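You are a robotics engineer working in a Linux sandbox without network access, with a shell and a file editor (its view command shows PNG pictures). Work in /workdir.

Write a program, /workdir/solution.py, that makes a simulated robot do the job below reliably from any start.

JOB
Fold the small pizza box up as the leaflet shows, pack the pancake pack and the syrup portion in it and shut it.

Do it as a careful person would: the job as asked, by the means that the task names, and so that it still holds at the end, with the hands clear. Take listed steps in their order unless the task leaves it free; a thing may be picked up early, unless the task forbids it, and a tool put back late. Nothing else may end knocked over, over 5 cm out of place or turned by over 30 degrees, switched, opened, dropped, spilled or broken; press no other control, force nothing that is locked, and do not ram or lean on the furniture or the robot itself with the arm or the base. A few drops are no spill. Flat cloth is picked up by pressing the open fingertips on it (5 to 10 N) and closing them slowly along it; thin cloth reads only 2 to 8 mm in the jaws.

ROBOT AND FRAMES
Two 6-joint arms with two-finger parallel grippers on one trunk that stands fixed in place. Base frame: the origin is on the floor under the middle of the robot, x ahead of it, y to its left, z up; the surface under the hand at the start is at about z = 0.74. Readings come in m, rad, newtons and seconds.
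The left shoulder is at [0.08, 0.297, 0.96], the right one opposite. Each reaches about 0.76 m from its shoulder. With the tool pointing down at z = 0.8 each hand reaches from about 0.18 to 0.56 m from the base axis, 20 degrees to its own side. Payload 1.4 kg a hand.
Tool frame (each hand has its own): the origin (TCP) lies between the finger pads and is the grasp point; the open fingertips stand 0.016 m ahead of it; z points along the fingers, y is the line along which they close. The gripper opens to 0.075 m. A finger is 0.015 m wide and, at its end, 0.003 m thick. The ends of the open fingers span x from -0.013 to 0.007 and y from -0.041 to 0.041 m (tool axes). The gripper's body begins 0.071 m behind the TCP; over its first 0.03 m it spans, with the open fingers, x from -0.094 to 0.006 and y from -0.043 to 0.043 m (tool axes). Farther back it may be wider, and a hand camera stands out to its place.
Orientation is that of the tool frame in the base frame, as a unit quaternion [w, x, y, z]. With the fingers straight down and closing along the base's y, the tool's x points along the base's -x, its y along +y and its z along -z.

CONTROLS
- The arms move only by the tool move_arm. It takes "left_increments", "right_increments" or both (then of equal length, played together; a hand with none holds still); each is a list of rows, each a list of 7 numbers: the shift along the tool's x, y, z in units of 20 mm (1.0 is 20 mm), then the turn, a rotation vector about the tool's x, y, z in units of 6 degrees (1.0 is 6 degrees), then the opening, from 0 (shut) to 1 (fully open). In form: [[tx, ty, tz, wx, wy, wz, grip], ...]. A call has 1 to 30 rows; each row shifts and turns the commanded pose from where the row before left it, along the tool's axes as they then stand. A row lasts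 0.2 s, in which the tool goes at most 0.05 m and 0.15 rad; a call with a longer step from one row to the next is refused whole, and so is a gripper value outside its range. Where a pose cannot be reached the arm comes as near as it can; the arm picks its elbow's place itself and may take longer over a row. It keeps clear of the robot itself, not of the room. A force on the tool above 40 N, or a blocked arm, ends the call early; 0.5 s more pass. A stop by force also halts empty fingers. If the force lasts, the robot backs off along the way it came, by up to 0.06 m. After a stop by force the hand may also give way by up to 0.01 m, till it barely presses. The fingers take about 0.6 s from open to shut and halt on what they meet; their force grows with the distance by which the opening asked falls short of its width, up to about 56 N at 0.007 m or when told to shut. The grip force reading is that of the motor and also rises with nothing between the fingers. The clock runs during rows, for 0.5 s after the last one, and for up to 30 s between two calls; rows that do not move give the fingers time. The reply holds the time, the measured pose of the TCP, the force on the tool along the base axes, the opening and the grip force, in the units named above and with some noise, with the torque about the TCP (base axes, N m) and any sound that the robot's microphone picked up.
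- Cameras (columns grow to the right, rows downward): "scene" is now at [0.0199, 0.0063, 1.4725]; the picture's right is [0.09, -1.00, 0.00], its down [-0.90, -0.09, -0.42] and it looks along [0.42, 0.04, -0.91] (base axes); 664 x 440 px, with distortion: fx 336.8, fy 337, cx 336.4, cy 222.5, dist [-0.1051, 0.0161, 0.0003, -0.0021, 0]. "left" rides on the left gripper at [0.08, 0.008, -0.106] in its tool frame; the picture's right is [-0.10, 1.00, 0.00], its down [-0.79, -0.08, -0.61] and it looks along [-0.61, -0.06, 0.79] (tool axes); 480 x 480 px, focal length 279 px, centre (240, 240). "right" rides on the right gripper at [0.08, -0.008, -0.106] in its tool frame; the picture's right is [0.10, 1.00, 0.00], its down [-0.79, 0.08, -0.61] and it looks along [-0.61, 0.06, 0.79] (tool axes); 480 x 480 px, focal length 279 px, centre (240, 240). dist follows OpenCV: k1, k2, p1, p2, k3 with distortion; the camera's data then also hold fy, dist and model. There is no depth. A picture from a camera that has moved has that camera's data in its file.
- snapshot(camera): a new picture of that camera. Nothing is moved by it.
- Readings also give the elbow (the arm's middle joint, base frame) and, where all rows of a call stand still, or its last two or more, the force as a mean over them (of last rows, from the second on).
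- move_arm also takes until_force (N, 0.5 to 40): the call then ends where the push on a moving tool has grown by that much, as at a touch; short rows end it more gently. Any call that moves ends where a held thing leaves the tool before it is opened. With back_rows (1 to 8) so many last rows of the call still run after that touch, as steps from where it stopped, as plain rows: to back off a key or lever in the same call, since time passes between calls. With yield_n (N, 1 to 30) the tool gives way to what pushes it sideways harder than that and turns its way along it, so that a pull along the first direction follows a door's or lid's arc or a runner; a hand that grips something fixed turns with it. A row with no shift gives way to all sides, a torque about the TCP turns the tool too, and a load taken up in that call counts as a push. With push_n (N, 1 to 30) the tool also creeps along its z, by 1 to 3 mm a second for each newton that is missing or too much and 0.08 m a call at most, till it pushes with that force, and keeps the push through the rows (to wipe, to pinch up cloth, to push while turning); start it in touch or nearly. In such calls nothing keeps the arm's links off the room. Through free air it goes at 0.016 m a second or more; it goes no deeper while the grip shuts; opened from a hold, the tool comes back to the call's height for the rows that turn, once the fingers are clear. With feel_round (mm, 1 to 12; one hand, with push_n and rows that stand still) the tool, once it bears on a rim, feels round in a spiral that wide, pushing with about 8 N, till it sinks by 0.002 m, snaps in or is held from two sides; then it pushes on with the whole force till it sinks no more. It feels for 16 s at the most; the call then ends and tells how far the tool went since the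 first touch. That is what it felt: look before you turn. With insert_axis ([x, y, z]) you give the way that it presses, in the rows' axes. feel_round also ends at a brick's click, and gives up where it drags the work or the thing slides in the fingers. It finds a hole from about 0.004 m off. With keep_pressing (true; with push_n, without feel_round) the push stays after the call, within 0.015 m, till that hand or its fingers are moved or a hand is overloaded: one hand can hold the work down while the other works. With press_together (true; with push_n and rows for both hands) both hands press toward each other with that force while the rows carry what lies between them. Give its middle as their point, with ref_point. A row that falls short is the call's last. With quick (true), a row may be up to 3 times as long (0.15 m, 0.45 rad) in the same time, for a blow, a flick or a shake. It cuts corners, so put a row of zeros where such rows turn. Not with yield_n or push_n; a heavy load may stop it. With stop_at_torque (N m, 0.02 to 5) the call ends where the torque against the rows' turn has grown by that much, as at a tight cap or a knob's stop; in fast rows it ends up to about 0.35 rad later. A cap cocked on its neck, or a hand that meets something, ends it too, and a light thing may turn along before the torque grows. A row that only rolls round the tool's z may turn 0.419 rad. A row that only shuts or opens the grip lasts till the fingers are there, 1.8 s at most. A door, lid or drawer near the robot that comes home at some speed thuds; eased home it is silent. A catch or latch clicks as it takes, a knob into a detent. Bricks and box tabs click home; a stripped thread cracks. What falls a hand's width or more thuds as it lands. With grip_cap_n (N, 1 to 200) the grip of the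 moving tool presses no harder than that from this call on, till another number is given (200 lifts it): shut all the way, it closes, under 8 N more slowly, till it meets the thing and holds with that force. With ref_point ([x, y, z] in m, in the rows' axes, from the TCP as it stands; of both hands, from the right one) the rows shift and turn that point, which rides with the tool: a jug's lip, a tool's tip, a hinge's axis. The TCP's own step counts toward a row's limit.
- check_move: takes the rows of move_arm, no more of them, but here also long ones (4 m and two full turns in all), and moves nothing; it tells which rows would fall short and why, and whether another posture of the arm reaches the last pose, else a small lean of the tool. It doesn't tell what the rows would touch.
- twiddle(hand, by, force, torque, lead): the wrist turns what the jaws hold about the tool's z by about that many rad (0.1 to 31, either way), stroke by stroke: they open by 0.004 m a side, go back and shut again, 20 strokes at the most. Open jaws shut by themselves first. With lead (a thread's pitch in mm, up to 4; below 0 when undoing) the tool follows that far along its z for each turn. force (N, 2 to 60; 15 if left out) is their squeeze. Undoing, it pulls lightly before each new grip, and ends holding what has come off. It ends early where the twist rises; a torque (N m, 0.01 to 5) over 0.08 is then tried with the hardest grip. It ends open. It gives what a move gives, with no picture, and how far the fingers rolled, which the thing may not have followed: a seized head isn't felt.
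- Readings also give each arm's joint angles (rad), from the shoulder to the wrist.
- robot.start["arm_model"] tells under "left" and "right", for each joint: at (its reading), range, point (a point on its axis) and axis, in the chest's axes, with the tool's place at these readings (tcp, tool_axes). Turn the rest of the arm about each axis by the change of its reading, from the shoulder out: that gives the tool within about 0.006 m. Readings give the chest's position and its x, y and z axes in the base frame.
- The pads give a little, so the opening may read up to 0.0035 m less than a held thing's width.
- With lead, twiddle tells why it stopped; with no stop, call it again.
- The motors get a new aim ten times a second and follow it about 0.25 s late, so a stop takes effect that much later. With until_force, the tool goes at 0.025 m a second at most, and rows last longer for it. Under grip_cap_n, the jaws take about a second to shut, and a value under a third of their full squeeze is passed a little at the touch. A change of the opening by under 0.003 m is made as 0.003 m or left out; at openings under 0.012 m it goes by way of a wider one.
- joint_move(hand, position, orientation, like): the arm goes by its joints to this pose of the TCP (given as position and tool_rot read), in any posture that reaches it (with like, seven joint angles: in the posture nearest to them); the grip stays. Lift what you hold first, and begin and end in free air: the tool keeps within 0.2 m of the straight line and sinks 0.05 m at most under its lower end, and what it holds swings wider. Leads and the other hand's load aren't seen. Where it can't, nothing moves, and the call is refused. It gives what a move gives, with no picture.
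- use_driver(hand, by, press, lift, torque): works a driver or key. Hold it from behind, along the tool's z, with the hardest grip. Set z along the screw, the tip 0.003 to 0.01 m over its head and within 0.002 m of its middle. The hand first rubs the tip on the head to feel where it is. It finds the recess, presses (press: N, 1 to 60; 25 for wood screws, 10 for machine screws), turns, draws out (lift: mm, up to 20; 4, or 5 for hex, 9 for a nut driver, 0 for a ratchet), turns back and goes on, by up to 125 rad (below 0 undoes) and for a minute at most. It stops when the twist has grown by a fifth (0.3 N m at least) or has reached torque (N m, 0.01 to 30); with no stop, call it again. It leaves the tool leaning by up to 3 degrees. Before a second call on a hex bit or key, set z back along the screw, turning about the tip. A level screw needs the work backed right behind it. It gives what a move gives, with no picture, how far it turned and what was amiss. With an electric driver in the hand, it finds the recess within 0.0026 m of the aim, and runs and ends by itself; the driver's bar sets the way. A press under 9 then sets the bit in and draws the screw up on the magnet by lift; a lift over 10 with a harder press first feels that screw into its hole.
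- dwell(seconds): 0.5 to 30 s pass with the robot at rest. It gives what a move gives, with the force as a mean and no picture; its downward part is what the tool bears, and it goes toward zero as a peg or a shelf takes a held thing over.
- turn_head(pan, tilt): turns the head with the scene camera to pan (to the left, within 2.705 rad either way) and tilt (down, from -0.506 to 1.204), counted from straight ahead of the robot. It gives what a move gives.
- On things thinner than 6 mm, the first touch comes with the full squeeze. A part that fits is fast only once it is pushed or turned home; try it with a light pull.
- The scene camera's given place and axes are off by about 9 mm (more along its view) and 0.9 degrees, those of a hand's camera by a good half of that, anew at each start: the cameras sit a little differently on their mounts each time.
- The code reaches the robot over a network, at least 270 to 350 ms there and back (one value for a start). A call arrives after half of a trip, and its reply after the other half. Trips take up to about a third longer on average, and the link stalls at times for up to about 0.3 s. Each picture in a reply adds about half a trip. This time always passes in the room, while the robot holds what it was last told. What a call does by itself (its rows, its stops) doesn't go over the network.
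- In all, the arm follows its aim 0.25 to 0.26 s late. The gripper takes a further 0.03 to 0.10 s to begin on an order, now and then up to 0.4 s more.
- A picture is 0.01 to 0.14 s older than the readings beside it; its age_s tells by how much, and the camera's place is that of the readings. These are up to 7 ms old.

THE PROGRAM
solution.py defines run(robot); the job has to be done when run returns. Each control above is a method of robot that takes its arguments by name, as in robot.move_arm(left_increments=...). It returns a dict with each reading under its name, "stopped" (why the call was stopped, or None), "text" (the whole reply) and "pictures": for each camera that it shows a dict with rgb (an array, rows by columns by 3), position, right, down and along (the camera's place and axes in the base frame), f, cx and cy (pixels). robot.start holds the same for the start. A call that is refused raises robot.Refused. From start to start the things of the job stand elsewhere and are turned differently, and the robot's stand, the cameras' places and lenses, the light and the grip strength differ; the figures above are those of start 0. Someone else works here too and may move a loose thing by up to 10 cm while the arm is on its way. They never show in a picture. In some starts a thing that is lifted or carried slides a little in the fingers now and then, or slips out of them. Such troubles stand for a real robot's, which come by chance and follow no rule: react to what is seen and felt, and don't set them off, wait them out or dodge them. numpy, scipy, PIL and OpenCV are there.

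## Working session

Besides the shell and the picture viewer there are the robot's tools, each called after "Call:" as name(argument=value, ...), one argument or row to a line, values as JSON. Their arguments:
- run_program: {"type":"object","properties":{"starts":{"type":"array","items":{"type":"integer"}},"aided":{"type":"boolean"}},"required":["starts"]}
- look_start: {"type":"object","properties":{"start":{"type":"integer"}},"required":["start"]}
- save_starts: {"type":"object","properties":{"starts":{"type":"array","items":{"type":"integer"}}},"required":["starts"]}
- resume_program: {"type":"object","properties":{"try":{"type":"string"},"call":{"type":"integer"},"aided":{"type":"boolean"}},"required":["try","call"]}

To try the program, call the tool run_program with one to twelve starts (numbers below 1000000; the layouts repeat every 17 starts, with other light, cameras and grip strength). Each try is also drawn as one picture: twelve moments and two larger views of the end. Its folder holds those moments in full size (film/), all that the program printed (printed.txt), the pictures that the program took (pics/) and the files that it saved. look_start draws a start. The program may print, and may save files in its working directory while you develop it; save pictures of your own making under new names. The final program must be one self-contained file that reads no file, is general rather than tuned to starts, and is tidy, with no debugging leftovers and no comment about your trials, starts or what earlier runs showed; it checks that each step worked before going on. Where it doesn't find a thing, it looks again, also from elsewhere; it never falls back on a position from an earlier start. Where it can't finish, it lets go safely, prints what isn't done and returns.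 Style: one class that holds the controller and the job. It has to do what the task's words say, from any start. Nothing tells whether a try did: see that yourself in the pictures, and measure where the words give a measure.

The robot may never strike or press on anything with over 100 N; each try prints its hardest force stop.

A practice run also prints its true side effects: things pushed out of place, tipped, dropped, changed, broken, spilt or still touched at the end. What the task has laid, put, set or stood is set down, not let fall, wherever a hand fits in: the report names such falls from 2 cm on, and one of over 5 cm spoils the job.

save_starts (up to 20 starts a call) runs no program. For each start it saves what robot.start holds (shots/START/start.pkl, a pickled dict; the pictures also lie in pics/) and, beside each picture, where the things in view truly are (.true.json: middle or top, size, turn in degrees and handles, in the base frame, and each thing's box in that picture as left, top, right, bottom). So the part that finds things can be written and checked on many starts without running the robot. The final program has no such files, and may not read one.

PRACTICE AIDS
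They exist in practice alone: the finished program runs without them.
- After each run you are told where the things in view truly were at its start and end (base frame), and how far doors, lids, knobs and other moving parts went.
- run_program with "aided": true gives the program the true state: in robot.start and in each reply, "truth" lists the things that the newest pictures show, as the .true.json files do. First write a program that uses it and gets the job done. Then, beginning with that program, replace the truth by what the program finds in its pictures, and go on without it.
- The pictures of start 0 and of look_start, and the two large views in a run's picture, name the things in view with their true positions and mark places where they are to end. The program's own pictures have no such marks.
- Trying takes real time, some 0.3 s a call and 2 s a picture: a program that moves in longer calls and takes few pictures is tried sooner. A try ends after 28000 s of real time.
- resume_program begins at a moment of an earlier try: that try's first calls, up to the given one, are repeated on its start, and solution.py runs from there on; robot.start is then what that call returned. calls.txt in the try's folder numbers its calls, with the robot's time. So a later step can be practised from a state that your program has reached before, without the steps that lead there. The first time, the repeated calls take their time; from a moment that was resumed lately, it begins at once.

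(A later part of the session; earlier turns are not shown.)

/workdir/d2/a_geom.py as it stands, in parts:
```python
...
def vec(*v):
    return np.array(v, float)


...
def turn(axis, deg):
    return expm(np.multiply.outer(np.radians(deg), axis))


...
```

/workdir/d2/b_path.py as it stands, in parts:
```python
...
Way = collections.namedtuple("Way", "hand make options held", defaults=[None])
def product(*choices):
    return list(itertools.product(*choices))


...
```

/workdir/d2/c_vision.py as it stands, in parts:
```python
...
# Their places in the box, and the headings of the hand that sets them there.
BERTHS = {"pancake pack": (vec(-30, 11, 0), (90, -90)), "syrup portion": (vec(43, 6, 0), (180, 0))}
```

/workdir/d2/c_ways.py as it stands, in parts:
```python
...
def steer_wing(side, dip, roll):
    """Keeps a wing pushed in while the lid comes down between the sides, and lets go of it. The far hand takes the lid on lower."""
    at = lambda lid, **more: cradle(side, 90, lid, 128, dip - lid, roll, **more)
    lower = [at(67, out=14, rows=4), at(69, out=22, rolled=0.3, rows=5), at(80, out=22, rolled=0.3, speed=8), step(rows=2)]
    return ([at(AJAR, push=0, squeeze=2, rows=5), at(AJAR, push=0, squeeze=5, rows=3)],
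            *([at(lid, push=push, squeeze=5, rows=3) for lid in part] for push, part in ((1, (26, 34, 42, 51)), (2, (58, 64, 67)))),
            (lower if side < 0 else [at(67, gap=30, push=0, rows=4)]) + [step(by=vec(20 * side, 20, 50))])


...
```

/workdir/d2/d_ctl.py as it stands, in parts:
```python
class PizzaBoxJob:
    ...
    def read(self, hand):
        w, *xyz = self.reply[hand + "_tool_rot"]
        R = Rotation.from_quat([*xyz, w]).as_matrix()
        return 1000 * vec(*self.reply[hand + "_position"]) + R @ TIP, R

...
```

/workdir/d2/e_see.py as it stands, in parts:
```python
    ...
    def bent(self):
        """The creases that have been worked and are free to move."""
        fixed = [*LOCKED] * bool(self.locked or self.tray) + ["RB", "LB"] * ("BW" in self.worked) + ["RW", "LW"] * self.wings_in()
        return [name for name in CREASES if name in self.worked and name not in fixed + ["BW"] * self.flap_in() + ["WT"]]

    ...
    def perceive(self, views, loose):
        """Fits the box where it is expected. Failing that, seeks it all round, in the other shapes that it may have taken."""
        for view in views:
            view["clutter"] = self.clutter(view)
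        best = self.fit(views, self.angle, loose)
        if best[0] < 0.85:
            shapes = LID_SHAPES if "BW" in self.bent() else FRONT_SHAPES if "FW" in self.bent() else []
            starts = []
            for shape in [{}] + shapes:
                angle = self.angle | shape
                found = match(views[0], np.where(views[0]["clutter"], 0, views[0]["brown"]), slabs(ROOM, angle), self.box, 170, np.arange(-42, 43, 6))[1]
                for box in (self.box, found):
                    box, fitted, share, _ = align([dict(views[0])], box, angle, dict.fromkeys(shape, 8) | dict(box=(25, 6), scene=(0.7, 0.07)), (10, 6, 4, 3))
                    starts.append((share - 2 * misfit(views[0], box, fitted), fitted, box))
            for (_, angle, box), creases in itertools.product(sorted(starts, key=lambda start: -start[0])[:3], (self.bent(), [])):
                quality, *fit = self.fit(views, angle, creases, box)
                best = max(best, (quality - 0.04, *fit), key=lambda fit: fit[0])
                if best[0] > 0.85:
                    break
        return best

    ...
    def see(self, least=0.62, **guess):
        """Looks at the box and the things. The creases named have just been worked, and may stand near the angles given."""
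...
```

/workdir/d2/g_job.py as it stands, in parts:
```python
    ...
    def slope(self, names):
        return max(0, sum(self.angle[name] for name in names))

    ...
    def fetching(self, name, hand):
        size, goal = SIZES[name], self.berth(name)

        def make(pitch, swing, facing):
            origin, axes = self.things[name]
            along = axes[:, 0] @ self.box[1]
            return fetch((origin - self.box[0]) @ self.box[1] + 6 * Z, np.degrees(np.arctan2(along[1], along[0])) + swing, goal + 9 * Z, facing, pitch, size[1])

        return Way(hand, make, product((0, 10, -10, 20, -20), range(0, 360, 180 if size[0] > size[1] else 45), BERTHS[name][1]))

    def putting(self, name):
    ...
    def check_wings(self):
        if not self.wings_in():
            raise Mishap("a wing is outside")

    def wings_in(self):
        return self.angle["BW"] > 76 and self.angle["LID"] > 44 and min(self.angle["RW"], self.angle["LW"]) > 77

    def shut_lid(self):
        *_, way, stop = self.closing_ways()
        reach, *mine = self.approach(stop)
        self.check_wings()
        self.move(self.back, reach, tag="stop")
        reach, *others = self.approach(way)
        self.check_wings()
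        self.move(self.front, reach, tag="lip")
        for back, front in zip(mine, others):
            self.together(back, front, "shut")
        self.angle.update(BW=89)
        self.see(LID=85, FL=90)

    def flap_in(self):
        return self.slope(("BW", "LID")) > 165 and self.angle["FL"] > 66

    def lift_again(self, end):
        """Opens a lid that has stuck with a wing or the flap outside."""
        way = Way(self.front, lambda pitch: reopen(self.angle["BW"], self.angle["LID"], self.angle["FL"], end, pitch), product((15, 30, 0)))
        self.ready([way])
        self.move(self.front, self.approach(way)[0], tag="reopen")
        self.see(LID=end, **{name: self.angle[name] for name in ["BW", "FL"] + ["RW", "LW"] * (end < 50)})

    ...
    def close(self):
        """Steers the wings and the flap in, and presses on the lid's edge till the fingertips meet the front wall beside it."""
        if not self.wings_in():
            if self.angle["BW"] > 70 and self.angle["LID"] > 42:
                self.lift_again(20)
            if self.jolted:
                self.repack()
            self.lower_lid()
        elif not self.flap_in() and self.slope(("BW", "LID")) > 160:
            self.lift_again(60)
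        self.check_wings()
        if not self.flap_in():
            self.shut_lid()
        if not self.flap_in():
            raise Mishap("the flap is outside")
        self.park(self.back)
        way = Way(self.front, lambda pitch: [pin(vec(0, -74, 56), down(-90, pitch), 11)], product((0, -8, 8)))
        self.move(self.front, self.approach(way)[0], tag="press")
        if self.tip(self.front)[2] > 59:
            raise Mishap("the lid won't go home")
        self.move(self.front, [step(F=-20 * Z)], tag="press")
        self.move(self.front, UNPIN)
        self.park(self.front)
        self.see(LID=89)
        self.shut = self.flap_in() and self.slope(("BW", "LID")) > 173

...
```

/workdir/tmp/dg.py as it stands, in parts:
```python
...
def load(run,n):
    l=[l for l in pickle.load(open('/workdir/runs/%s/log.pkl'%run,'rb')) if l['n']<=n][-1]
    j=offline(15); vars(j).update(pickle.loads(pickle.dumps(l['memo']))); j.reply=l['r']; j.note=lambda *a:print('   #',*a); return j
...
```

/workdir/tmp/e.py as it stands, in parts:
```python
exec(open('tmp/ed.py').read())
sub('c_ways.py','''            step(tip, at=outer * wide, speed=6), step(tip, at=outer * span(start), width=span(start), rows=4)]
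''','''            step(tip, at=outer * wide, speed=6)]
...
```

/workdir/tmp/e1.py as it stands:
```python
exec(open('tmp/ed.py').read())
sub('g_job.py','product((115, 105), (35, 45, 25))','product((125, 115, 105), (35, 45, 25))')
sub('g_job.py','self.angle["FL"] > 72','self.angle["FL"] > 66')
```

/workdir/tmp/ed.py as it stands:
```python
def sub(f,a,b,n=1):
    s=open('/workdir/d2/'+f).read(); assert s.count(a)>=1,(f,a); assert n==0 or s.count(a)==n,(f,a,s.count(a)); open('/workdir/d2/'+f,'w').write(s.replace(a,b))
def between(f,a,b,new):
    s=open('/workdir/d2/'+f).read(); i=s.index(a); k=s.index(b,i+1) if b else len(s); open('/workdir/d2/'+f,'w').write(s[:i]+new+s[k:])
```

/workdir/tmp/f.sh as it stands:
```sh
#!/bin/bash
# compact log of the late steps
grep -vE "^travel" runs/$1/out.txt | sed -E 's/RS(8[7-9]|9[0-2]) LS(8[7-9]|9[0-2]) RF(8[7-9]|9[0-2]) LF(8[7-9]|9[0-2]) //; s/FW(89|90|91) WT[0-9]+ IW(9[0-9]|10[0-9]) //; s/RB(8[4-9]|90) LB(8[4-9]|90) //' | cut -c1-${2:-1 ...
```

```bash
cd /workdir; python3 - <<'E'
import pickle,numpy as np
L=pickle.load(open('runs/131_start23/log.pkl','rb'))
for l in L:
    if l['n']>=556 and (l.get('seen') or l.get('cam')):
        m=l['memo']; print(l['n'],l.get('cam') or 'SEEN',{k:round(float(m['angle'][k])) for k in('BW','LID','FL','RW','LW')},round(m['share'],2))
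E
grep -n "LEAST\|^MOST\|SHAPES\|^LOCKED" d2/[b-c]*.py; sed -n 1,200p d2/c_vision.py | grep -n "def " ; cat tmp/dg.py
```

```text
556 right {'BW': 87, 'LID': 65, 'FL': 64, 'RW': 86, 'LW': 86} 0.99
556 SEEN {'BW': 92, 'LID': 75, 'FL': 62, 'RW': 86, 'LW': 88} 0.98
558 scene {'BW': 92, 'LID': 75, 'FL': 62, 'RW': 86, 'LW': 88} 0.98
559 left {'BW': 92, 'LID': 75, 'FL': 62, 'RW': 86, 'LW': 88} 0.98
560 right {'BW': 92, 'LID': 75, 'FL': 62, 'RW': 86, 'LW': 88} 0.98
560 SEEN {'BW': 91, 'LID': 75, 'FL': 63, 'RW': 86, 'LW': 88} 0.97
563 scene {'BW': 91, 'LID': 75, 'FL': 63, 'RW': 86, 'LW': 88} 0.97
564 left {'BW': 91, 'LID': 75, 'FL': 63, 'RW': 86, 'LW': 88} 0.97
565 right {'BW': 91, 'LID': 75, 'FL': 63, 'RW': 86, 'LW': 88} 0.97
565 SEEN {'BW': 93, 'LID': 75, 'FL': 64, 'RW': 86, 'LW': 88} 1.0
570 scene {'BW': 93, 'LID': 75, 'FL': 64, 'RW': 86, 'LW': 88} 1.0
571 left {'BW': 93, 'LID': 75, 'FL': 64, 'RW': 86, 'LW': 88} 1.0
572 right {'BW': 93, 'LID': 75, 'FL': 64, 'RW': 86, 'LW': 88} 1.0
572 SEEN {'BW': 93, 'LID': 81, 'FL': 59, 'RW': 86, 'LW': 88} 0.97
575 scene {'BW': 93, 'LID': 81, 'FL': 59, 'RW': 86, 'LW': 88} 0.97
575 SEEN {'BW': 101, 'LID': 74, 'FL': 67, 'RW': 86, 'LW': 88} 0.97
577 scene {'BW': 101, 'LID': 74, 'FL': 67, 'RW': 86, 'LW': 88} 0.97
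578 left {'BW': 101, 'LID': 74, 'FL': 67, 'RW': 86, 'LW': 88} 0.97
578 SEEN {'BW': 101, 'LID': 72, 'FL': 69, 'RW': 86, 'LW': 88} 0.93
583 scene {'BW': 101, 'LID': 89, 'FL': 69, 'RW': 86, 'LW': 88} 0.93
584 scene {'BW': 101, 'LID': 89, 'FL': 69, 'RW': 86, 'LW': 88} 0.7
584 SEEN {'BW': 101, 'LID': 76, 'FL': 68, 'RW': 86, 'LW': 88} 0.69
d2/c_vision.py:87:LEAST, MOST = dict(LID=-20, FL=-20, IW=-20), dict(IW=115)  # how far creases are bent at rest, where not from -3 to 95
d2/c_vision.py:89:LOCKED = dict(FW=90, WT=82, IW=98, RS=89, LS=89, RF=90, LF=90)
d2/c_vision.py:90:FRONT_SHAPES = [dict(FW=42, WT=5, IW=24), dict(FW=46, WT=25, IW=45), dict(FW=50, WT=42, IW=62, RS=77, LS=77, RF=76, LF=76), LOCKED]
d2/c_vision.py:91:LID_SHAPES = [dict(BW=wall, LID=lid) for wall, lid in ((12, 8), (30, 8), (12, 35), (32, 30), (52, 30), (30, 60), (55, 55), (40, 88), (80, 30), (87, 52), (89, 86))]
4:def given_pose(picture):
9:def project(view, points):
21:def pick(image, pixels, outside=np.nan):
27:def paint(view, solids):
38:def develop(view, hidden, card):
62:def edging(outline, gap=6):
71:def fences(outline):
78:def lineage(name):
96:def free_edges(gap):
104:def slabs(box, angle):
108:def rim(placed):
114:def unhidden(view, placed, points):
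124:def outline_gaps(view, box, angle, span):
152:def evidence(views, box, angle, crease):
164:def misfit(view, box, angle):
173:def align(views, box, angle, spread, spans):
import sys,time
exec(open('/workdir/d2/zoff.py').read())
def load(run,n):
    l=[l for l in pickle.load(open('/workdir/runs/%s/log.pkl'%run,'rb')) if l['n']<=n][-1]
    j=offline(15); vars(j).update(pickle.loads(pickle.dumps(l['memo']))); j.reply=l['r']; j.note=lambda *a:print('   #',*a); return j
def where(j):
    mi=mirroring(j.box[1]); A=mi[:,None]*j.box[1]
    return '(%d,%d,%d)'%(*(j.box[0]*mi)[:2],round(np.degrees(np.arctan2(A[1,0],A[0,0]))%360))
def why(j,work,hold):
    o=''; rows_=j.room_for(work)[1]
    for w in work+[hold]*bool(hold):
        m,opt,rows=j.choose(w,rows_ if w is hold else None); r=j.room({w.hand:columns(rows,0)}); o+=' | %s %d %s %s'%(w.hand[0],m,opt,{k[1][:5]:int(v) for k,v in r.items() if v<15})
    return o+' card %d'%j.card_room(j.box[0][None],j.box[1][None])[0]
def tryplace(j,*jobs,enough=12):
    b=j.box; f=j.better_place(jobs,enough)
    if f: j.box=f[1][-1],turn(Z,f[2][-1])@j.box[1]
    for job in jobs: print('  ',where(j),why(j,*job))
    j.box=b
```

```bash
cd /workdir; sed -n 1,235p d2/c_vision.py; cat d2/zoff.py
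```

```text
# ---- Pictures. A view is a picture's lens and colour maps with the camera's true place p and axes R.
def given_pose(picture):
    u, _, v = np.linalg.svd(np.c_[picture["right"], picture["down"], picture["along"]])
    return 1000 * vec(*picture["position"]), u @ v


def project(view, points):
    """Pixels of points in the room; far outside the picture for those that the camera can't see."""
    x, y, z = np.moveaxis((points - view["p"]) @ view["R"], -1, 0)
    x, y = x / np.maximum(z, 15), y / np.maximum(z, 15)
    k1, k2, p1, p2, k3 = view.get("dist", [0] * 5)
    r = np.minimum(x * x + y * y, 2.5)
    d = 1 + r * (k1 + r * (k2 + r * k3))
    u = view["f"] * (x * d + 2 * p1 * x * y + p2 * (r + 2 * x * x)) + view["cx"] - 0.5
    v = view.get("fy", view["f"]) * (y * d + p1 * (r + 2 * y * y) + 2 * p2 * x * y) + view["cy"] - 0.5
    return np.where((z > 15)[..., None], np.stack([u, v], -1), -1e4)


def pick(image, pixels, outside=np.nan):
    flat = np.float32(pixels).reshape(-1, pixels.shape[-2], 2)
    values = [cv2.remap(np.float32(image), part, None, cv2.INTER_LINEAR, borderValue=outside) for part in np.array_split(flat, 1 + len(flat) // 30000)]
    return np.concatenate(values).reshape(pixels.shape[:-1])


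def paint(view, solids):
    """The pixels covered by convex solids, each given by points on it."""
    mask = np.zeros(view["rgb"].shape[:2], np.uint8)
    for points in solids:
        pixels = project(view, points)
        pixels = pixels[np.abs(pixels).max(1) < 5e3]
        if len(pixels) > 2:
            cv2.fillConvexPoly(mask, cv2.convexHull(np.int32(8 * pixels + 0.5)), 1, shift=3)
    return mask


def develop(view, hidden, card):
    """Adds the maps: log brightness, warmth of colour, brown (1) against grey (-1) with 0 for unknown, and contrast."""
    rgb = cv2.GaussianBlur(np.float32(view["rgb"]), (0, 0), 0.7)
    light, tint = np.log(rgb.mean(2) + 4), (rgb[..., 0] - rgb[..., 2]) / (rgb.sum(2) + 30)
    around = (hidden | card) == 0
    grey = around & (tint < 0.1) & (light > np.percentile(light[around] if around.any() else light, 40))
    cast, level = (np.median(tint[grey]), np.median(light[grey])) if grey.any() else (0, light.mean())
    brown = np.clip((tint - cast - 0.095) / 0.04, -1, 1)
    dark = cv2.morphologyEx(np.uint8((light < level - 0.75) & (brown < 0)), cv2.MORPH_OPEN, np.ones((4, 4)))
    unknown = cv2.dilate(dark, np.ones((5, 5))) | hidden
    contrast = np.log(cv2.GaussianBlur(sum(part ** 2 for part in np.gradient(light)), (0, 0), 0.8 if view["name"] == "scene" else 1.8) + 1e-6) / 2
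    contrast -= np.percentile(contrast[(brown > 0) | grey & (tint > cast)], 60)
    view.update(light=light, tint=np.where(unknown, np.nan, tint - cast), brown=np.where(unknown, 0, brown), hidden=hidden,
                contrast=np.where(cv2.dilate(unknown, np.ones((3, 3))), np.nan, contrast))
    return view


BALL = unit(np.array(list(itertools.product((-1, 0, 1), repeat=3)), float))
CUBE = np.array(list(itertools.product((-1, 1), repeat=3)), float)
FINGER = np.array([(x, y, z) for z, xs, ys in ((1, (-9, 7), (-1.5, 5)), (-85, (-60, 9), (-1.5, 32))) for x in xs for y in ys], float)
PALM = vec(-42, 0, -104) + CUBE * (50, 50, 17)
FINGERTIP = vec(5.3, 1.6, -0.5)  # the corner that a hand's camera sees uppermost, from the jaw's face


def edging(outline, gap=6):
    """Points along an outline, in the middle of the card's thickness, and the outward direction at each."""
    corners, points = np.c_[outline, np.full(len(outline), 1.5)], []
    for a, b in zip(corners, np.roll(corners, -1, 0)):
        n = int(np.linalg.norm(b - a) / gap)
        points += [(a + (b - a) * (i + 0.5) / n, unit(np.cross(b - a, Z))) for i in range(n)]
    return np.array(points).swapaxes(0, 1)


def fences(outline):
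    """Eight lines (a, b, c) round an outline, with a x + b y + c below zero inside."""
    corners = cv2.convexHull(np.float32(outline))[:, 0]
    out = unit(np.roll(corners, -1, 0) - corners)[:, ::-1] * (1, -1)
    return np.resize(np.c_[out, -(out * corners).sum(1)], (8, 3))


def lineage(name):
    return [name] + lineage(PANELS[name][0]) if PANELS[name][0] else []


CREASES = list(PANELS)[1:]
EDGES = {name: edging(panel[3]) for name, panel in PANELS.items()}
SLABS = {name: np.array([p + z * Z for p in np.r_[EDGES[name][0][::4], np.c_[panel[3], np.full(len(panel[3]), 1.5)]] for z in (-1.5, 1.5)])
         for name, panel in PANELS.items()}
HANGS_ON = np.array([[crease in lineage(name) for crease in CREASES] for name in PANELS for _ in EDGES[name][0]])
LEAST, MOST = dict(LID=-20, FL=-20, IW=-20), dict(IW=115)  # how far creases are bent at rest, where not from -3 to 95
# Shapes that the front wall and the lid may have sprung into.
LOCKED = dict(FW=90, WT=82, IW=98, RS=89, LS=89, RF=90, LF=90)
FRONT_SHAPES = [dict(FW=42, WT=5, IW=24), dict(FW=46, WT=25, IW=45), dict(FW=50, WT=42, IW=62, RS=77, LS=77, RF=76, LF=76), LOCKED]
LID_SHAPES = [dict(BW=wall, LID=lid) for wall, lid in ((12, 8), (30, 8), (12, 35), (32, 30), (52, 30), (30, 60), (55, 55), (40, 88), (80, 30), (87, 52), (89, 86))]
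FENCES = np.array([fences(panel[3]) for panel in PANELS.values()])
FLAT_EDGE, FLAT_OUT = (np.concatenate(part) for part in zip(*EDGES.values()))


def free_edges(gap):
    """Which points of the panels' edges have no card this far beside them in the flat blank."""
    return (FENCES @ ((FLAT_EDGE + gap * FLAT_OUT) * (1, 1, 0) + Z).T).max(1).min(0) > 0


CUT = free_edges(0.8)


def slabs(box, angle):
    return [t + SLABS[name] @ Q.T for name, (t, Q) in placements(angle, box).items()]


def rim(placed):
    """The points along the panels' edges in the room, the outward directions there, and the panels' normals."""
    return [np.concatenate(part) for part in zip(*[
        (t + EDGES[name][0] @ Q.T, EDGES[name][1] @ Q.T, np.tile(Q[:, 2], (len(EDGES[name][0]), 1))) for name, (t, Q) in placed.items()])]


def unhidden(view, placed, points):
    """Which of the points no panel hides from the camera."""
    shifts, axes = map(np.array, zip(*placed.values()))
    eye, local = ((p - shifts[:, None]) @ axes - 1.5 * Z for p in (view["p"], points))
    share = eye[..., 2:] / (eye[..., 2:] - local[..., 2:] + 1e-9)
    hit = eye + share * (local - eye)
    between = (share[..., 0] > 0) & ((1 - share[..., 0]) * np.linalg.norm(local - eye, axis=-1) > 5)
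    return ~(between & (((hit + Z) @ FENCES.swapaxes(1, 2)).max(-1) < 0)).any(0)


def outline_gaps(view, box, angle, span):
    """How many pixels farther out than expected the card's edges lie in the picture.

    On the outline this goes by where the brown ends, and in front of other card by the contrast of the cut edge.
    Returns the points, the outward directions in the picture, the gaps, which points should show on the outline,
    and a weight for each.
    """
    placed = placements(angle, box)
    middle, out, normal = rim(placed)
    sight = view["p"] - middle
    points = middle - normal * np.sign((sight * out).sum(1) * (sight * normal).sum(1))[:, None]
    pixels = project(view, points)
    across = unit(project(view, points + np.cross(normal, out)) - pixels)[:, ::-1] * (1, -1)
    across *= np.sign(((project(view, points + out) - pixels) * across).sum(1))[:, None]
    covered = pick(paint(view, slabs(box, angle)), pixels[:, None] + across[:, None] * vec(2.5, 4.5)[:, None], 1).max(1) > 0.3
    offsets = np.arange(-span - 2, span + 2.01, 0.5)
    line = across[:, None] * offsets[:, None]
    tint, contrast = pick(view["tint"], pixels[:, None] + line), pick(view["contrast"], project(view, middle)[:, None] + line)
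    profile = np.nan_to_num(np.where(covered[:, None], 0.03 * contrast[:, 2:-2], tint[:, :-4] - tint[:, 4:]))
    offsets = offsets[2:-2]
    peak = (profile * (1 - 0.3 * np.abs(offsets) / span)).argmax(1)
    height = profile[np.arange(len(profile)), peak]
    share = np.maximum(profile - height[:, None] * np.where(covered, 0.8, 0.5)[:, None], 0) * (np.abs(offsets - offsets[peak, None]) < 2.1)
    known = np.isfinite(tint[:, len(offsets) // 2 - 2:][:, :9]).all(1)
    weight = known * (height > 0.03) * np.where(covered, 0.3 * (CUT & unhidden(view, placed, middle)), 1)
    return np.where(covered[:, None], middle, points), across, share @ offsets / (share.sum(1) + 1e-9), known & ~covered, weight


def evidence(views, box, angle, crease):
    """How well the views bear out the cut edges of all that hangs on a crease."""
    placed, mine = placements(angle, box), HANGS_ON[:, CREASES.index(crease)]
    points, out, _ = (part[mine] for part in rim(placed))
    score = 0
    for view in views:
        contrast = np.nan_to_num(np.clip(pick(view["contrast"], project(view, points[None]))[0] - 0.9, -0.6, 1))
        grey = np.minimum(pick(view["brown"], project(view, (points - 4 * out)[None]), 0)[0], 0)
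        score += contrast @ (CUT[mine] & unhidden(view, placed, points)) + 2 * grey.sum()
    return score


def misfit(view, box, angle):
    """The brown that joins the box's picture but lies outside it, and the grey inside it, as a share of its area."""
    mask, margin = paint(view, slabs(box, angle)), np.ones((5, 5) if view["name"] == "scene" else (11, 11))
    brown = np.where(view["clutter"], 0, view["brown"])
    labels = cv2.connectedComponents(np.uint8(brown > 0.5) | mask)[1]
    stray = np.isin(labels, labels[mask > 0]) & (cv2.dilate(mask, margin) == 0)
    return (stray.sum() + (brown[cv2.erode(mask, margin) > 0] < -0.5).sum()) / max(mask.sum(), 100 * margin.size)


def align(views, box, angle, spread, spans):
    """Fits the box's place, its crease angles and the cameras' poses to the outlines in the views.

    `spread` holds how far each may be off: under "box" and under a camera's name (mm, degrees), under a crease's
    name in degrees. Returns the box, the angles, the share of the outline that fits, and the fit's information.
    """
    sigma = [np.r_[[spread.get("box", (0, 0))[0]] * 2, np.radians([spread.get("box", (0, 0))[1]] + [spread.get(c, 0) for c in CREASES])]]
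    sigma += [np.r_[[spread[v["name"]][0]] * 3, [np.radians(spread[v["name"]][1])] * 3, 0.4] for v in views]
    sigma, angle = np.concatenate(sigma) + 1e-6, dict(angle)
    moved, n = np.zeros(len(sigma)), 3 + len(CREASES)
    for span in spans:
        placed, rows, gaps, trust, seen = placements(angle, box), [], [], [], 0
        for i, view in enumerate(views):
            size = 1 if view["name"] == "scene" or len(views) == 1 else 2
            points, across, gap, visible, weight = outline_gaps(view, box, angle, span * size)
            found = weight > 0
            points, across, local = points[found], across[found], (points[found] - view["p"]) @ view["R"]
            pull = view["f"] / local[:, 2:] * np.c_[across, -(across * local[:, :2]).sum(1) / local[:, 2]] @ view["R"].T
            J = np.zeros((len(points), len(sigma)))
            J[:, :3] = np.c_[pull[:, :2], np.cross(points - box[0], pull)[:, 2]]
            for j, crease in enumerate(CREASES):
                (t, Q), (_, point, out, _) = placed[crease], PANELS[crease]
                J[:, 3 + j] = np.cross(points - t - Q @ vec(*point, 1.5), pull) @ np.cross(Q @ out, Q[:, 2]) * HANGS_ON[found, j]
            J[:, n + 7 * i:n + 7 * i + 7] = np.c_[-pull, -np.cross(points - view["p"], pull), visible[found]]
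            rows.append(J / size)
            gaps.append((gap - visible * moved[n + 7 * i + 6])[found] / size)
            trust.append(weight[found])
            seen += visible.sum()
        J, gap, trust, change, scale = np.concatenate(rows), np.concatenate(gaps), np.concatenate(trust), 0 * moved, max(0.6, span / 5)
        for wide in (3, 1.5, 1, 1):
            weight = 0.25 * trust / (scale ** 2 + ((gap - J @ change) / wide) ** 2)
            information = J.T @ (J * weight[:, None])
            change = np.linalg.solve(information + np.diag(sigma ** -2), J.T @ (weight * gap) - moved / sigma ** 2)
        moved += change
        box = box[0] + vec(*change[:2], 0), expm(change[2] * Z) @ box[1]
        angle.update({c: float(angle[c] + np.degrees(d)) for c, d in zip(CREASES, change[3:])})
        for view, d in zip(views, change[n:].reshape(-1, 7)):
            view.update(p=view["p"] + d[:3], R=expm(d[3:6]) @ view["R"])
    return box, angle, (np.abs(gap - J @ change)[trust == 1] < 1.5).sum() / max(seen, 40), information


def swivel(view, box):
    """Turns a roughly known camera till the flat blank is brown just inside its outline and grey just outside."""
    local = (box[0] + np.stack([FLAT_EDGE - 9 * FLAT_OUT, FLAT_EDGE + 9 * FLAT_OUT])[:, free_edges(9)] @ box[1].T - view["p"]) @ view["R"]
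    turns = expm(np.radians(list(itertools.product(np.arange(-13.5, 14, 1.5), np.arange(-13.5, 14, 1.5), np.arange(-9, 10, 3)))))
    inner, outer = (pick(view["brown"], project(dict(view, p=0, R=np.eye(3)), ring @ turns), 0) for ring in local)
    view["R"] = view["R"] @ turns[(inner - outer).sum(1).argmax()]


def fingertip(light, guess):
    """The pixel of a dark finger's tip."""
    u, v = np.int32(guess) - 32
    patch = cv2.resize(np.exp(light[v:v + 64, u:u + 64]), None, fx=4, fy=4, interpolation=cv2.INTER_CUBIC)
    _, labels, stats, _ = cv2.connectedComponentsWithStats(np.uint8(patch < (np.percentile(patch, 2) + np.median(patch)) / 2))
    rows, columns = np.nonzero(labels == 1 + stats[1:, cv2.CC_STAT_AREA].argmax())
    top = rows < rows.min() + 12
    return vec(u, v) + (vec(columns[top].mean(), rows[top].mean()) + 0.5) / 4 - 0.5


PITCH = 4.0
PLAN = np.mgrid[0:900:PITCH, -720:720:PITCH, TABLE:TABLE + 1][..., 0].transpose(1, 2, 0)


# offline job object
import glob,pickle
src=''.join(open(f).read() for f in sorted(glob.glob('/workdir/d2/[a-y]_*.py')))
exec(compile(src,'src','exec'),globals())
def out(*a): pass
def offline(n=15):
    class Rb: start=pickle.load(open(f'/workdir/shots/{n}/start.pkl','rb')); Refused=Exception
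    j=Dev(Rb()); side={'left':1,'right':-1}
    for h in HANDS: j.aim[h]=(vec(270,420*side[h],960),down(30*side[h],5),np.zeros(6),75)
    return j
def replay(l,j=None):
    "the job as it stood at a logged look, and that view"
    keep=j is not None
    j=j or offline(15)
    if not keep: 
        m=pickle.loads(pickle.dumps(l['memo']))
        if 'tr' not in m: m['tr']=m.pop('things'); m['angle'].pop('floor')
        vars(j).update(m); j.worked=m.get('worked') or {k for k,v in j.angle.items() if abs(v)>2.5}
    j.reply=l['r']
    class Rb:
        def snapshot(_,camera): return dict(pictures={camera:l['pic']})
    j.robot=Rb(); return j,PizzaBoxJob.look(j,l['cam'])
```

```bash
cd /workdir; python3 - <<'E'
exec(open('tmp/ed.py').read())
sub('c_ways.py','at(80, out=22, rolled=0.3, speed=8)','at(75, out=22, rolled=0.3, speed=8)')
sub('c_vision.py','''BERTHS = {"pancake pack": (vec(-30, 11, 0), (90, -90)), "syrup portion": (vec(43, 6, 0), (180, 0))}''',
 '''BERTHS = {"pancake pack": (vec(30, 11, 0), (90, -90)), "syrup portion": (vec(-42, 6, 0), (180, 0))}''')
sub('g_job.py','''        return Way(hand, make, product((0, 10, -10, 20, -20), range(0, 360, 180 if size[0] > size[1] else 45), BERTHS[name][1]))
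''','''        def backs_clear(pitch, _, facing):
            """The fingers' sloping backs have to pass the top of the wall behind them."""
            return pitch + np.degrees(np.arctan2(44, 78 + goal @ turn(Z, facing)[:, 0])) < 45

        options = product((0, 10, -10, 20, -20), range(0, 360, 180 if size[0] > size[1] else 45), BERTHS[name][1])
        return Way(hand, make, [option for option in options if backs_clear(*option)])
''')
sub('g_job.py','''        return self.slope(("BW", "LID")) > 165 and self.angle["FL"] > 66
''','''        return self.slope(("BW", "LID")) > 165 and self.slope(("BW", "LID", "FL")) > 250

    def lid_low(self):
        """Whether the lid is too low for the flap to swing in over the front wall."""
        return self.wings_in() and self.slope(("BW", "LID")) > 157
''')
sub('g_job.py','''        elif not self.flap_in() and self.slope(("BW", "LID")) > 160:
            self.lift_again(60)
        self.check_wings()
        if not self.flap_in():
            self.shut_lid()
''','''        self.check_wings()
        if not self.flap_in():
            if self.lid_low():
                self.lift_again(60)
            self.shut_lid()
''')
sub('g_job.py','''        self.see(LID=89)
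''','''        self.see(0.7, LID=89, FL=90)
''')
sub('e_see.py','''["BW"] * self.flap_in()''','''["BW"] * self.lid_low()''')
sub('e_see.py','''LID_SHAPES if "BW" in self.bent() else''','''LID_SHAPES if "BW" in self.worked else''')
E
for s in 19; do echo "--- $s"; tmp/f.sh 131_start$s 220 | sed -n '/== packing the syr/,/== shutting/p' ; done; grep -B3 -A1 "way is blocked" runs/131_start19/out.txt | cut -c1-330; for s in 24; do echo "--- $s"; tmp/f.sh 131_start$s 200 | sed -n '/== locking/,/== keeping/p' | sed -E 's/RB[0-9]+ LB[0-9]+ //'; done
```

```text
--- 19
  # == packing the syrup portion 415
  # found syr [-66 379 0] sT0.79 sB0.23 err3
take[421] r[-68 382 7] e[-1 2 1] F[0 0 0] w47/4 | box[372 95] y176 BW26 RW64 LW64 FL57  
carry[422] r[-66 381 89] e[1 2 -2] F[1 0 0] w47/4 | box[372 95] y176 BW26 RW64 LW64 FL57  
  # MISHAP the way is blocked
  tight {'r syrup portion': -7}
   see[426] box[372 95] y176 BW26 RW64 LW64 FL57 sh0.94 
   see[430] box[372 95] y176 BW26 RW64 LW64 FL57 sh0.98 
  # place 5 -> 16 cost 0 [ 0  0 -1]
   see[433] box[372 95] y176 BW26 RW64 LW64 FL57 sh0.94 ERR  d[-1 -3] y0.1
drag[434] r[82 9 34] e[0 -1 2] F[-1 0 1] w2/57 | box[373 95] y176 BW27 RW64 LW64 FL57  
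slide[435] r[82 9 34] e[0 -1 1] F[1 1 -3] w2/57 | box[372 94] y168 BW27 RW64 LW64 FL57  
   see[438] box[372 94] y168 BW27 RW64 LW64 FL57 sh0.99 ERR  d[-1 -3] y0.5
  # found syr [-115 391 0] sT0.78 sB0.23 err4
take[444] r[-116 392 7] e[0 1 1] F[0 -1 -1] w47/8 | box[372 94] y168 BW27 RW64 LW64 FL57  
carry[445] r[-114 392 86] e[1 1 -5] F[0 0 0] w47/8 | box[372 94] y168 BW27 RW64 LW64 FL57  
   see[449] box[372 94] y168 BW27 RW64 LW64 FL57 sh0.94 ERR  d[-1 -4] y0.7 syr417
carry[450] r[40 7 12] e[-3 1 3] F[2 1 -3] w47/8 | box[372 94] y168 BW27 RW64 LW64 FL57  
leave[451] r[41 9 100] e[-2 3 -4] F[0 -1 1] w58/0 | box[370 94] y169 BW27 RW64 LW64 FL57  
   see[453] box[370 94] y169 BW27 RW64 LW64 FL57 sh0.93 ERR  d[-1 -3] y-0.1
  # inbox syr [39 4 0] sT0.28 sB0.18 rT0.17 rB0.77 err1
  # == shutting the lid 453
take[421] r[-68 382 7] e[-1 2 1] F[0 0 0] w47/4 | box[372 95] y176 RS89 LS89 RF90 LF90 RB87 LB85 FW89 WT88 IW91 BW26 RW64 LW64 FL57  
carry[422] r[-66 381 89] e[1 2 -2] F[1 0 0] w47/4 | box[372 95] y176 RS89 LS89 RF90 LF90 RB87 LB85 FW89 WT88 IW91 BW26 RW64 LW64 FL57  
travel[423] r[-77 279 189] e[-120 273 95] F[0 0 0] w37/0 r[0 -1 3] | box[372 95] y176 RS89 LS89 RF90 LF90 RB87 LB85 FW89 WT88 IW91 BW26 RW64 LW64 FL57  stopped in row 9 (right hand): the held thing left the tool; the comma
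  # MISHAP the way is blocked
  tight {'r syrup portion': -7}
--- 24
  # == locking the front wall 201
  # place 6 -> 20 cost 1 [-2  1  2]
drag[206] r[88 9 33] e[-1 -1 2] F[0 1 -1] w2/56 | box[414 74] y136 RS76 LS72 RF68 LF68  
slide[207] r[87 8 33] e[-2 -2 1] F[0 0 -3] w2/56 | box[378 97] y151 RS75 LS72 RF68 LF68  
   see[211] box[378 97] y151 RS72 LS72 RF68 LF68 sh1.00 
plant[216] l[6 -157 -4] e[6 1 -5] F[2 5 -17] w68/11 | box[379 99] y151 RS72 LS72 RF68 LF68  
roll12[217] l[5 -154 7] e[5 5 -6] F[2 5 -17] w64/9 | box[379 99] y151 RS72 LS72 RF68 LF68 WT13 IW13  
roll[218] l[2 -160 44] e[2 0 -2] F[1 0 1] w75/0 | box[372 92] y152 RS72 LS72 RF67 LF68 IW16  
   see[220] box[372 92] y152 RS72 LS72 RF67 LF68 IW16 sh0.99 
  # place 7 -> 20 cost 4 [2 0 5]
drag[226] r[88 10 32] e[-1 0 0] F[-1 0 0] w2/56 | box[371 93] y152 RS76 LS72 RF67 LF68 IW16  
slide[227] r[87 11 31] e[-2 1 -1] F[1 2 -4] w2/56 | box[412 92] y-169 RS76 LS72 RF67 LF68 IW16  
   see[231] box[412 92] y-169 RS72 LS72 RF67 LF68 IW16 sh1.00 
hold[236] r[1 75 -1] e[1 3 -4] F[1 0 -18] | box[412 92] y-169 RS72 LS72 RF67 LF68 IW16  
take[242] l[2 -161 31] e[2 -2 -1] F[0 0 -2] w2/56 | box[412 92] y-169 RS72 LS72 RF67 LF68 WT12 IW47  
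rise[243] l[1 -72 88] e[1 -3 0] F[0 1 0] w2/55 | box[412 92] y-169 RS66 LS66 RF87 LF87 FW85 WT6 IW27  
   see[248] box[412 92] y-169 RS66 LS66 RF68 LF68 FW41 WT2 IW24 sh0.99 
  # place -224 -> 20 cost 2 [ 0  2 -4]
drag[253] r[84 8 35] e[-5 -2 3] F[1 1 0] w2/55 | box[416 95] y-169 RS74 LS66 RF68 LF68 FW38 WT2 IW23  
slide[254] r[86 11 33] e[-3 1 1] F[0 -2 -3] w2/54 | box[414 138] y159 RS76 LS66 RF68 LF68 FW36 WT2 IW23  
   see[258] box[414 138] y159 RS72 LS66 RF68 LF68 FW36 WT2 IW23 sh0.96 
hold[263] r[-81 51 30] e[1 1 -2] F[0 0 -11] w2/56 | box[414 141] y159 RS72 LS89 RF68 LF84 FW36 WT2 IW23  
push[268] l[75 -64 63] e[5 5 -3] F[-1 1 0] w75/0 | box[414 141] y159 RS66 LS89 RF96 LF90 FW90 WT7 IW32  
over[269] l[79 -61 24] e[6 -6 -4] F[2 -5 -1] w69/0 | box[418 143] y157 FW87 WT83 IW61  
over[270] l[43 -81 29] e[4 3 -1] F[0 0 -2] w40/0 | box[421 145] y156 FW87 WT78 IW58  
take[271] l[44 -87 26] e[5 -5 14] F[-8 0 -23] w9/56 | box[421 142] y157  
   see[275] box[428 142] y160 sh1.00 ERR  MOVED13
  # place -304 -> 5 cost 10 [-4 -4 -1]
slide[277] l[30 -84 26] e[-21 -7 14] F[-3 3 -10] w9/22 r[-2 5 1] | box[372 35] y153 FW90 WT70 IW110  
   see[279] box[372 35] y153 FW90 WT70 IW110 sh0.94 ERR  MOVED25
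  # place -2 -> 5 cost 4 [-1  0  0]
  tight {'l plate': 1}
slide[280] l[42 -83 26] e[-32 -9 14] F[2 2 -8] w9/22 r[-1 5 1] | box[365 32] y154 t1 z0.742 FW90 WT70 IW110 [('left hand out of reach, a', "row 3 (row 3: the arm would meet the robot's body;
  # MISHAP the box is stuck
   see[283] box[335 62] y159 t6 z0.767 FW88 WT60 IW85 sh0.84 ERR lost
   see[286] box[336 71] y158 RS76 LS87 RF76 LF76 FW50 WT43 IW60 sh0.96 ERR RF+18 LF+16 MOVED39
  # place 6 -> 20 cost 1 [1 1 0]
   see[290] box[336 71] y158 RS76 LS76 RF76 LF76 FW50 WT43 IW60 sh0.99 ERR RF+17 LF+17
drag[291] r[-89 10 34] e[-1 0 2] F[0 -1 0] w2/56 | box[336 71] y158 RS76 LS78 RF75 LF77 FW49 WT43 IW60  
slide[292] r[-88 10 33] e[0 0 1] F[-1 -3 -3] w2/56 | box[356 95] y157 RS76 LS78 RF75 LF77 FW49 WT43 IW60  
   see[295] box[356 95] y158 RS76 LS75 RF75 LF75 FW49 WT43 IW60 sh0.99 ERR RF+18 LF+19
   see[298] box[356 95] y158 RS76 LS75 RF75 LF75 FW49 WT43 IW60 sh0.99 ERR RF+18 LF+20
hold[299] r[-82 51 32] e[0 1 0] F[0 1 -11] w2/56 | box[356 96] y158 RS75 LS89 RF74 LF86 FW48 WT43 IW60  
   see[303] box[356 96] y158 RS75 LS90 RF74 LF87 FW48 WT43 IW60 sh1.00 ERR RF+18
push[304] l[67 -85 37] e[0 -4 6] F[-2 3 -3] w46/1 | box[357 96] y157 FW90 WT48 IW59  
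over[305] l[49 -68 34] e[11 2 -2] F[-1 1 -2] w36/3 | box[356 95] y158 RS84 LS90 RF89 LF90 FW88 WT44 IW83  
over[306] l[50 -69 25] e[12 4 -6] F[0 1 -1] w31/1 r[1 -3 0] | box[356 95] y158 RS86 LS90 RF89 LF90 FW88 WT56 IW90  
take[307] l[50 -81 21] e[11 1 9] F[-9 -1 -26] w9/47 | box[355 94] y158  
  # place -49 -> 5 cost 3 [ 0 -2 -1]
slide[313] l[30 -91 21] e[-9 -6 9] F[-1 2 -10] w9/22 | box[379 44] y151  
   see[315] box[379 44] y151 sh0.99 ERR  MOVED22
  # place -6 -> 3 cost 2 [-1  0  0]
slide[316] l[41 -81 21] e[-17 -6 9] F[2 1 -7] w9/22 r[-1 3 0] | box[366 40] y151 t1 z0.743  
  # place -4 -> 6 cost 4 [-1  0  0]
slide[319] l[47 -79 22] e[-18 -3 10] F[2 1 -8] w9/22 r[-1 4 0] | box[347 37] y151 t1 z0.743  
seat[326] r[-55 -81 52] e[0 2 -3] F[2 3 -8] | box[344 37] y151  
  tight {'r strain': -12}
seat[327] r[-57 -77 46] e[-2 6 -9] F[-1 1 -25] | box[344 37] y151  
nip[328] l[55 -81 18] e[-12 -3 6] F[2 0 -2] w9/34 | box[344 37] y151 [('heard', 'click, click')] 
   see[333] box[338 40] y153 sh0.99 
  # == keeping the back ears in 333
```

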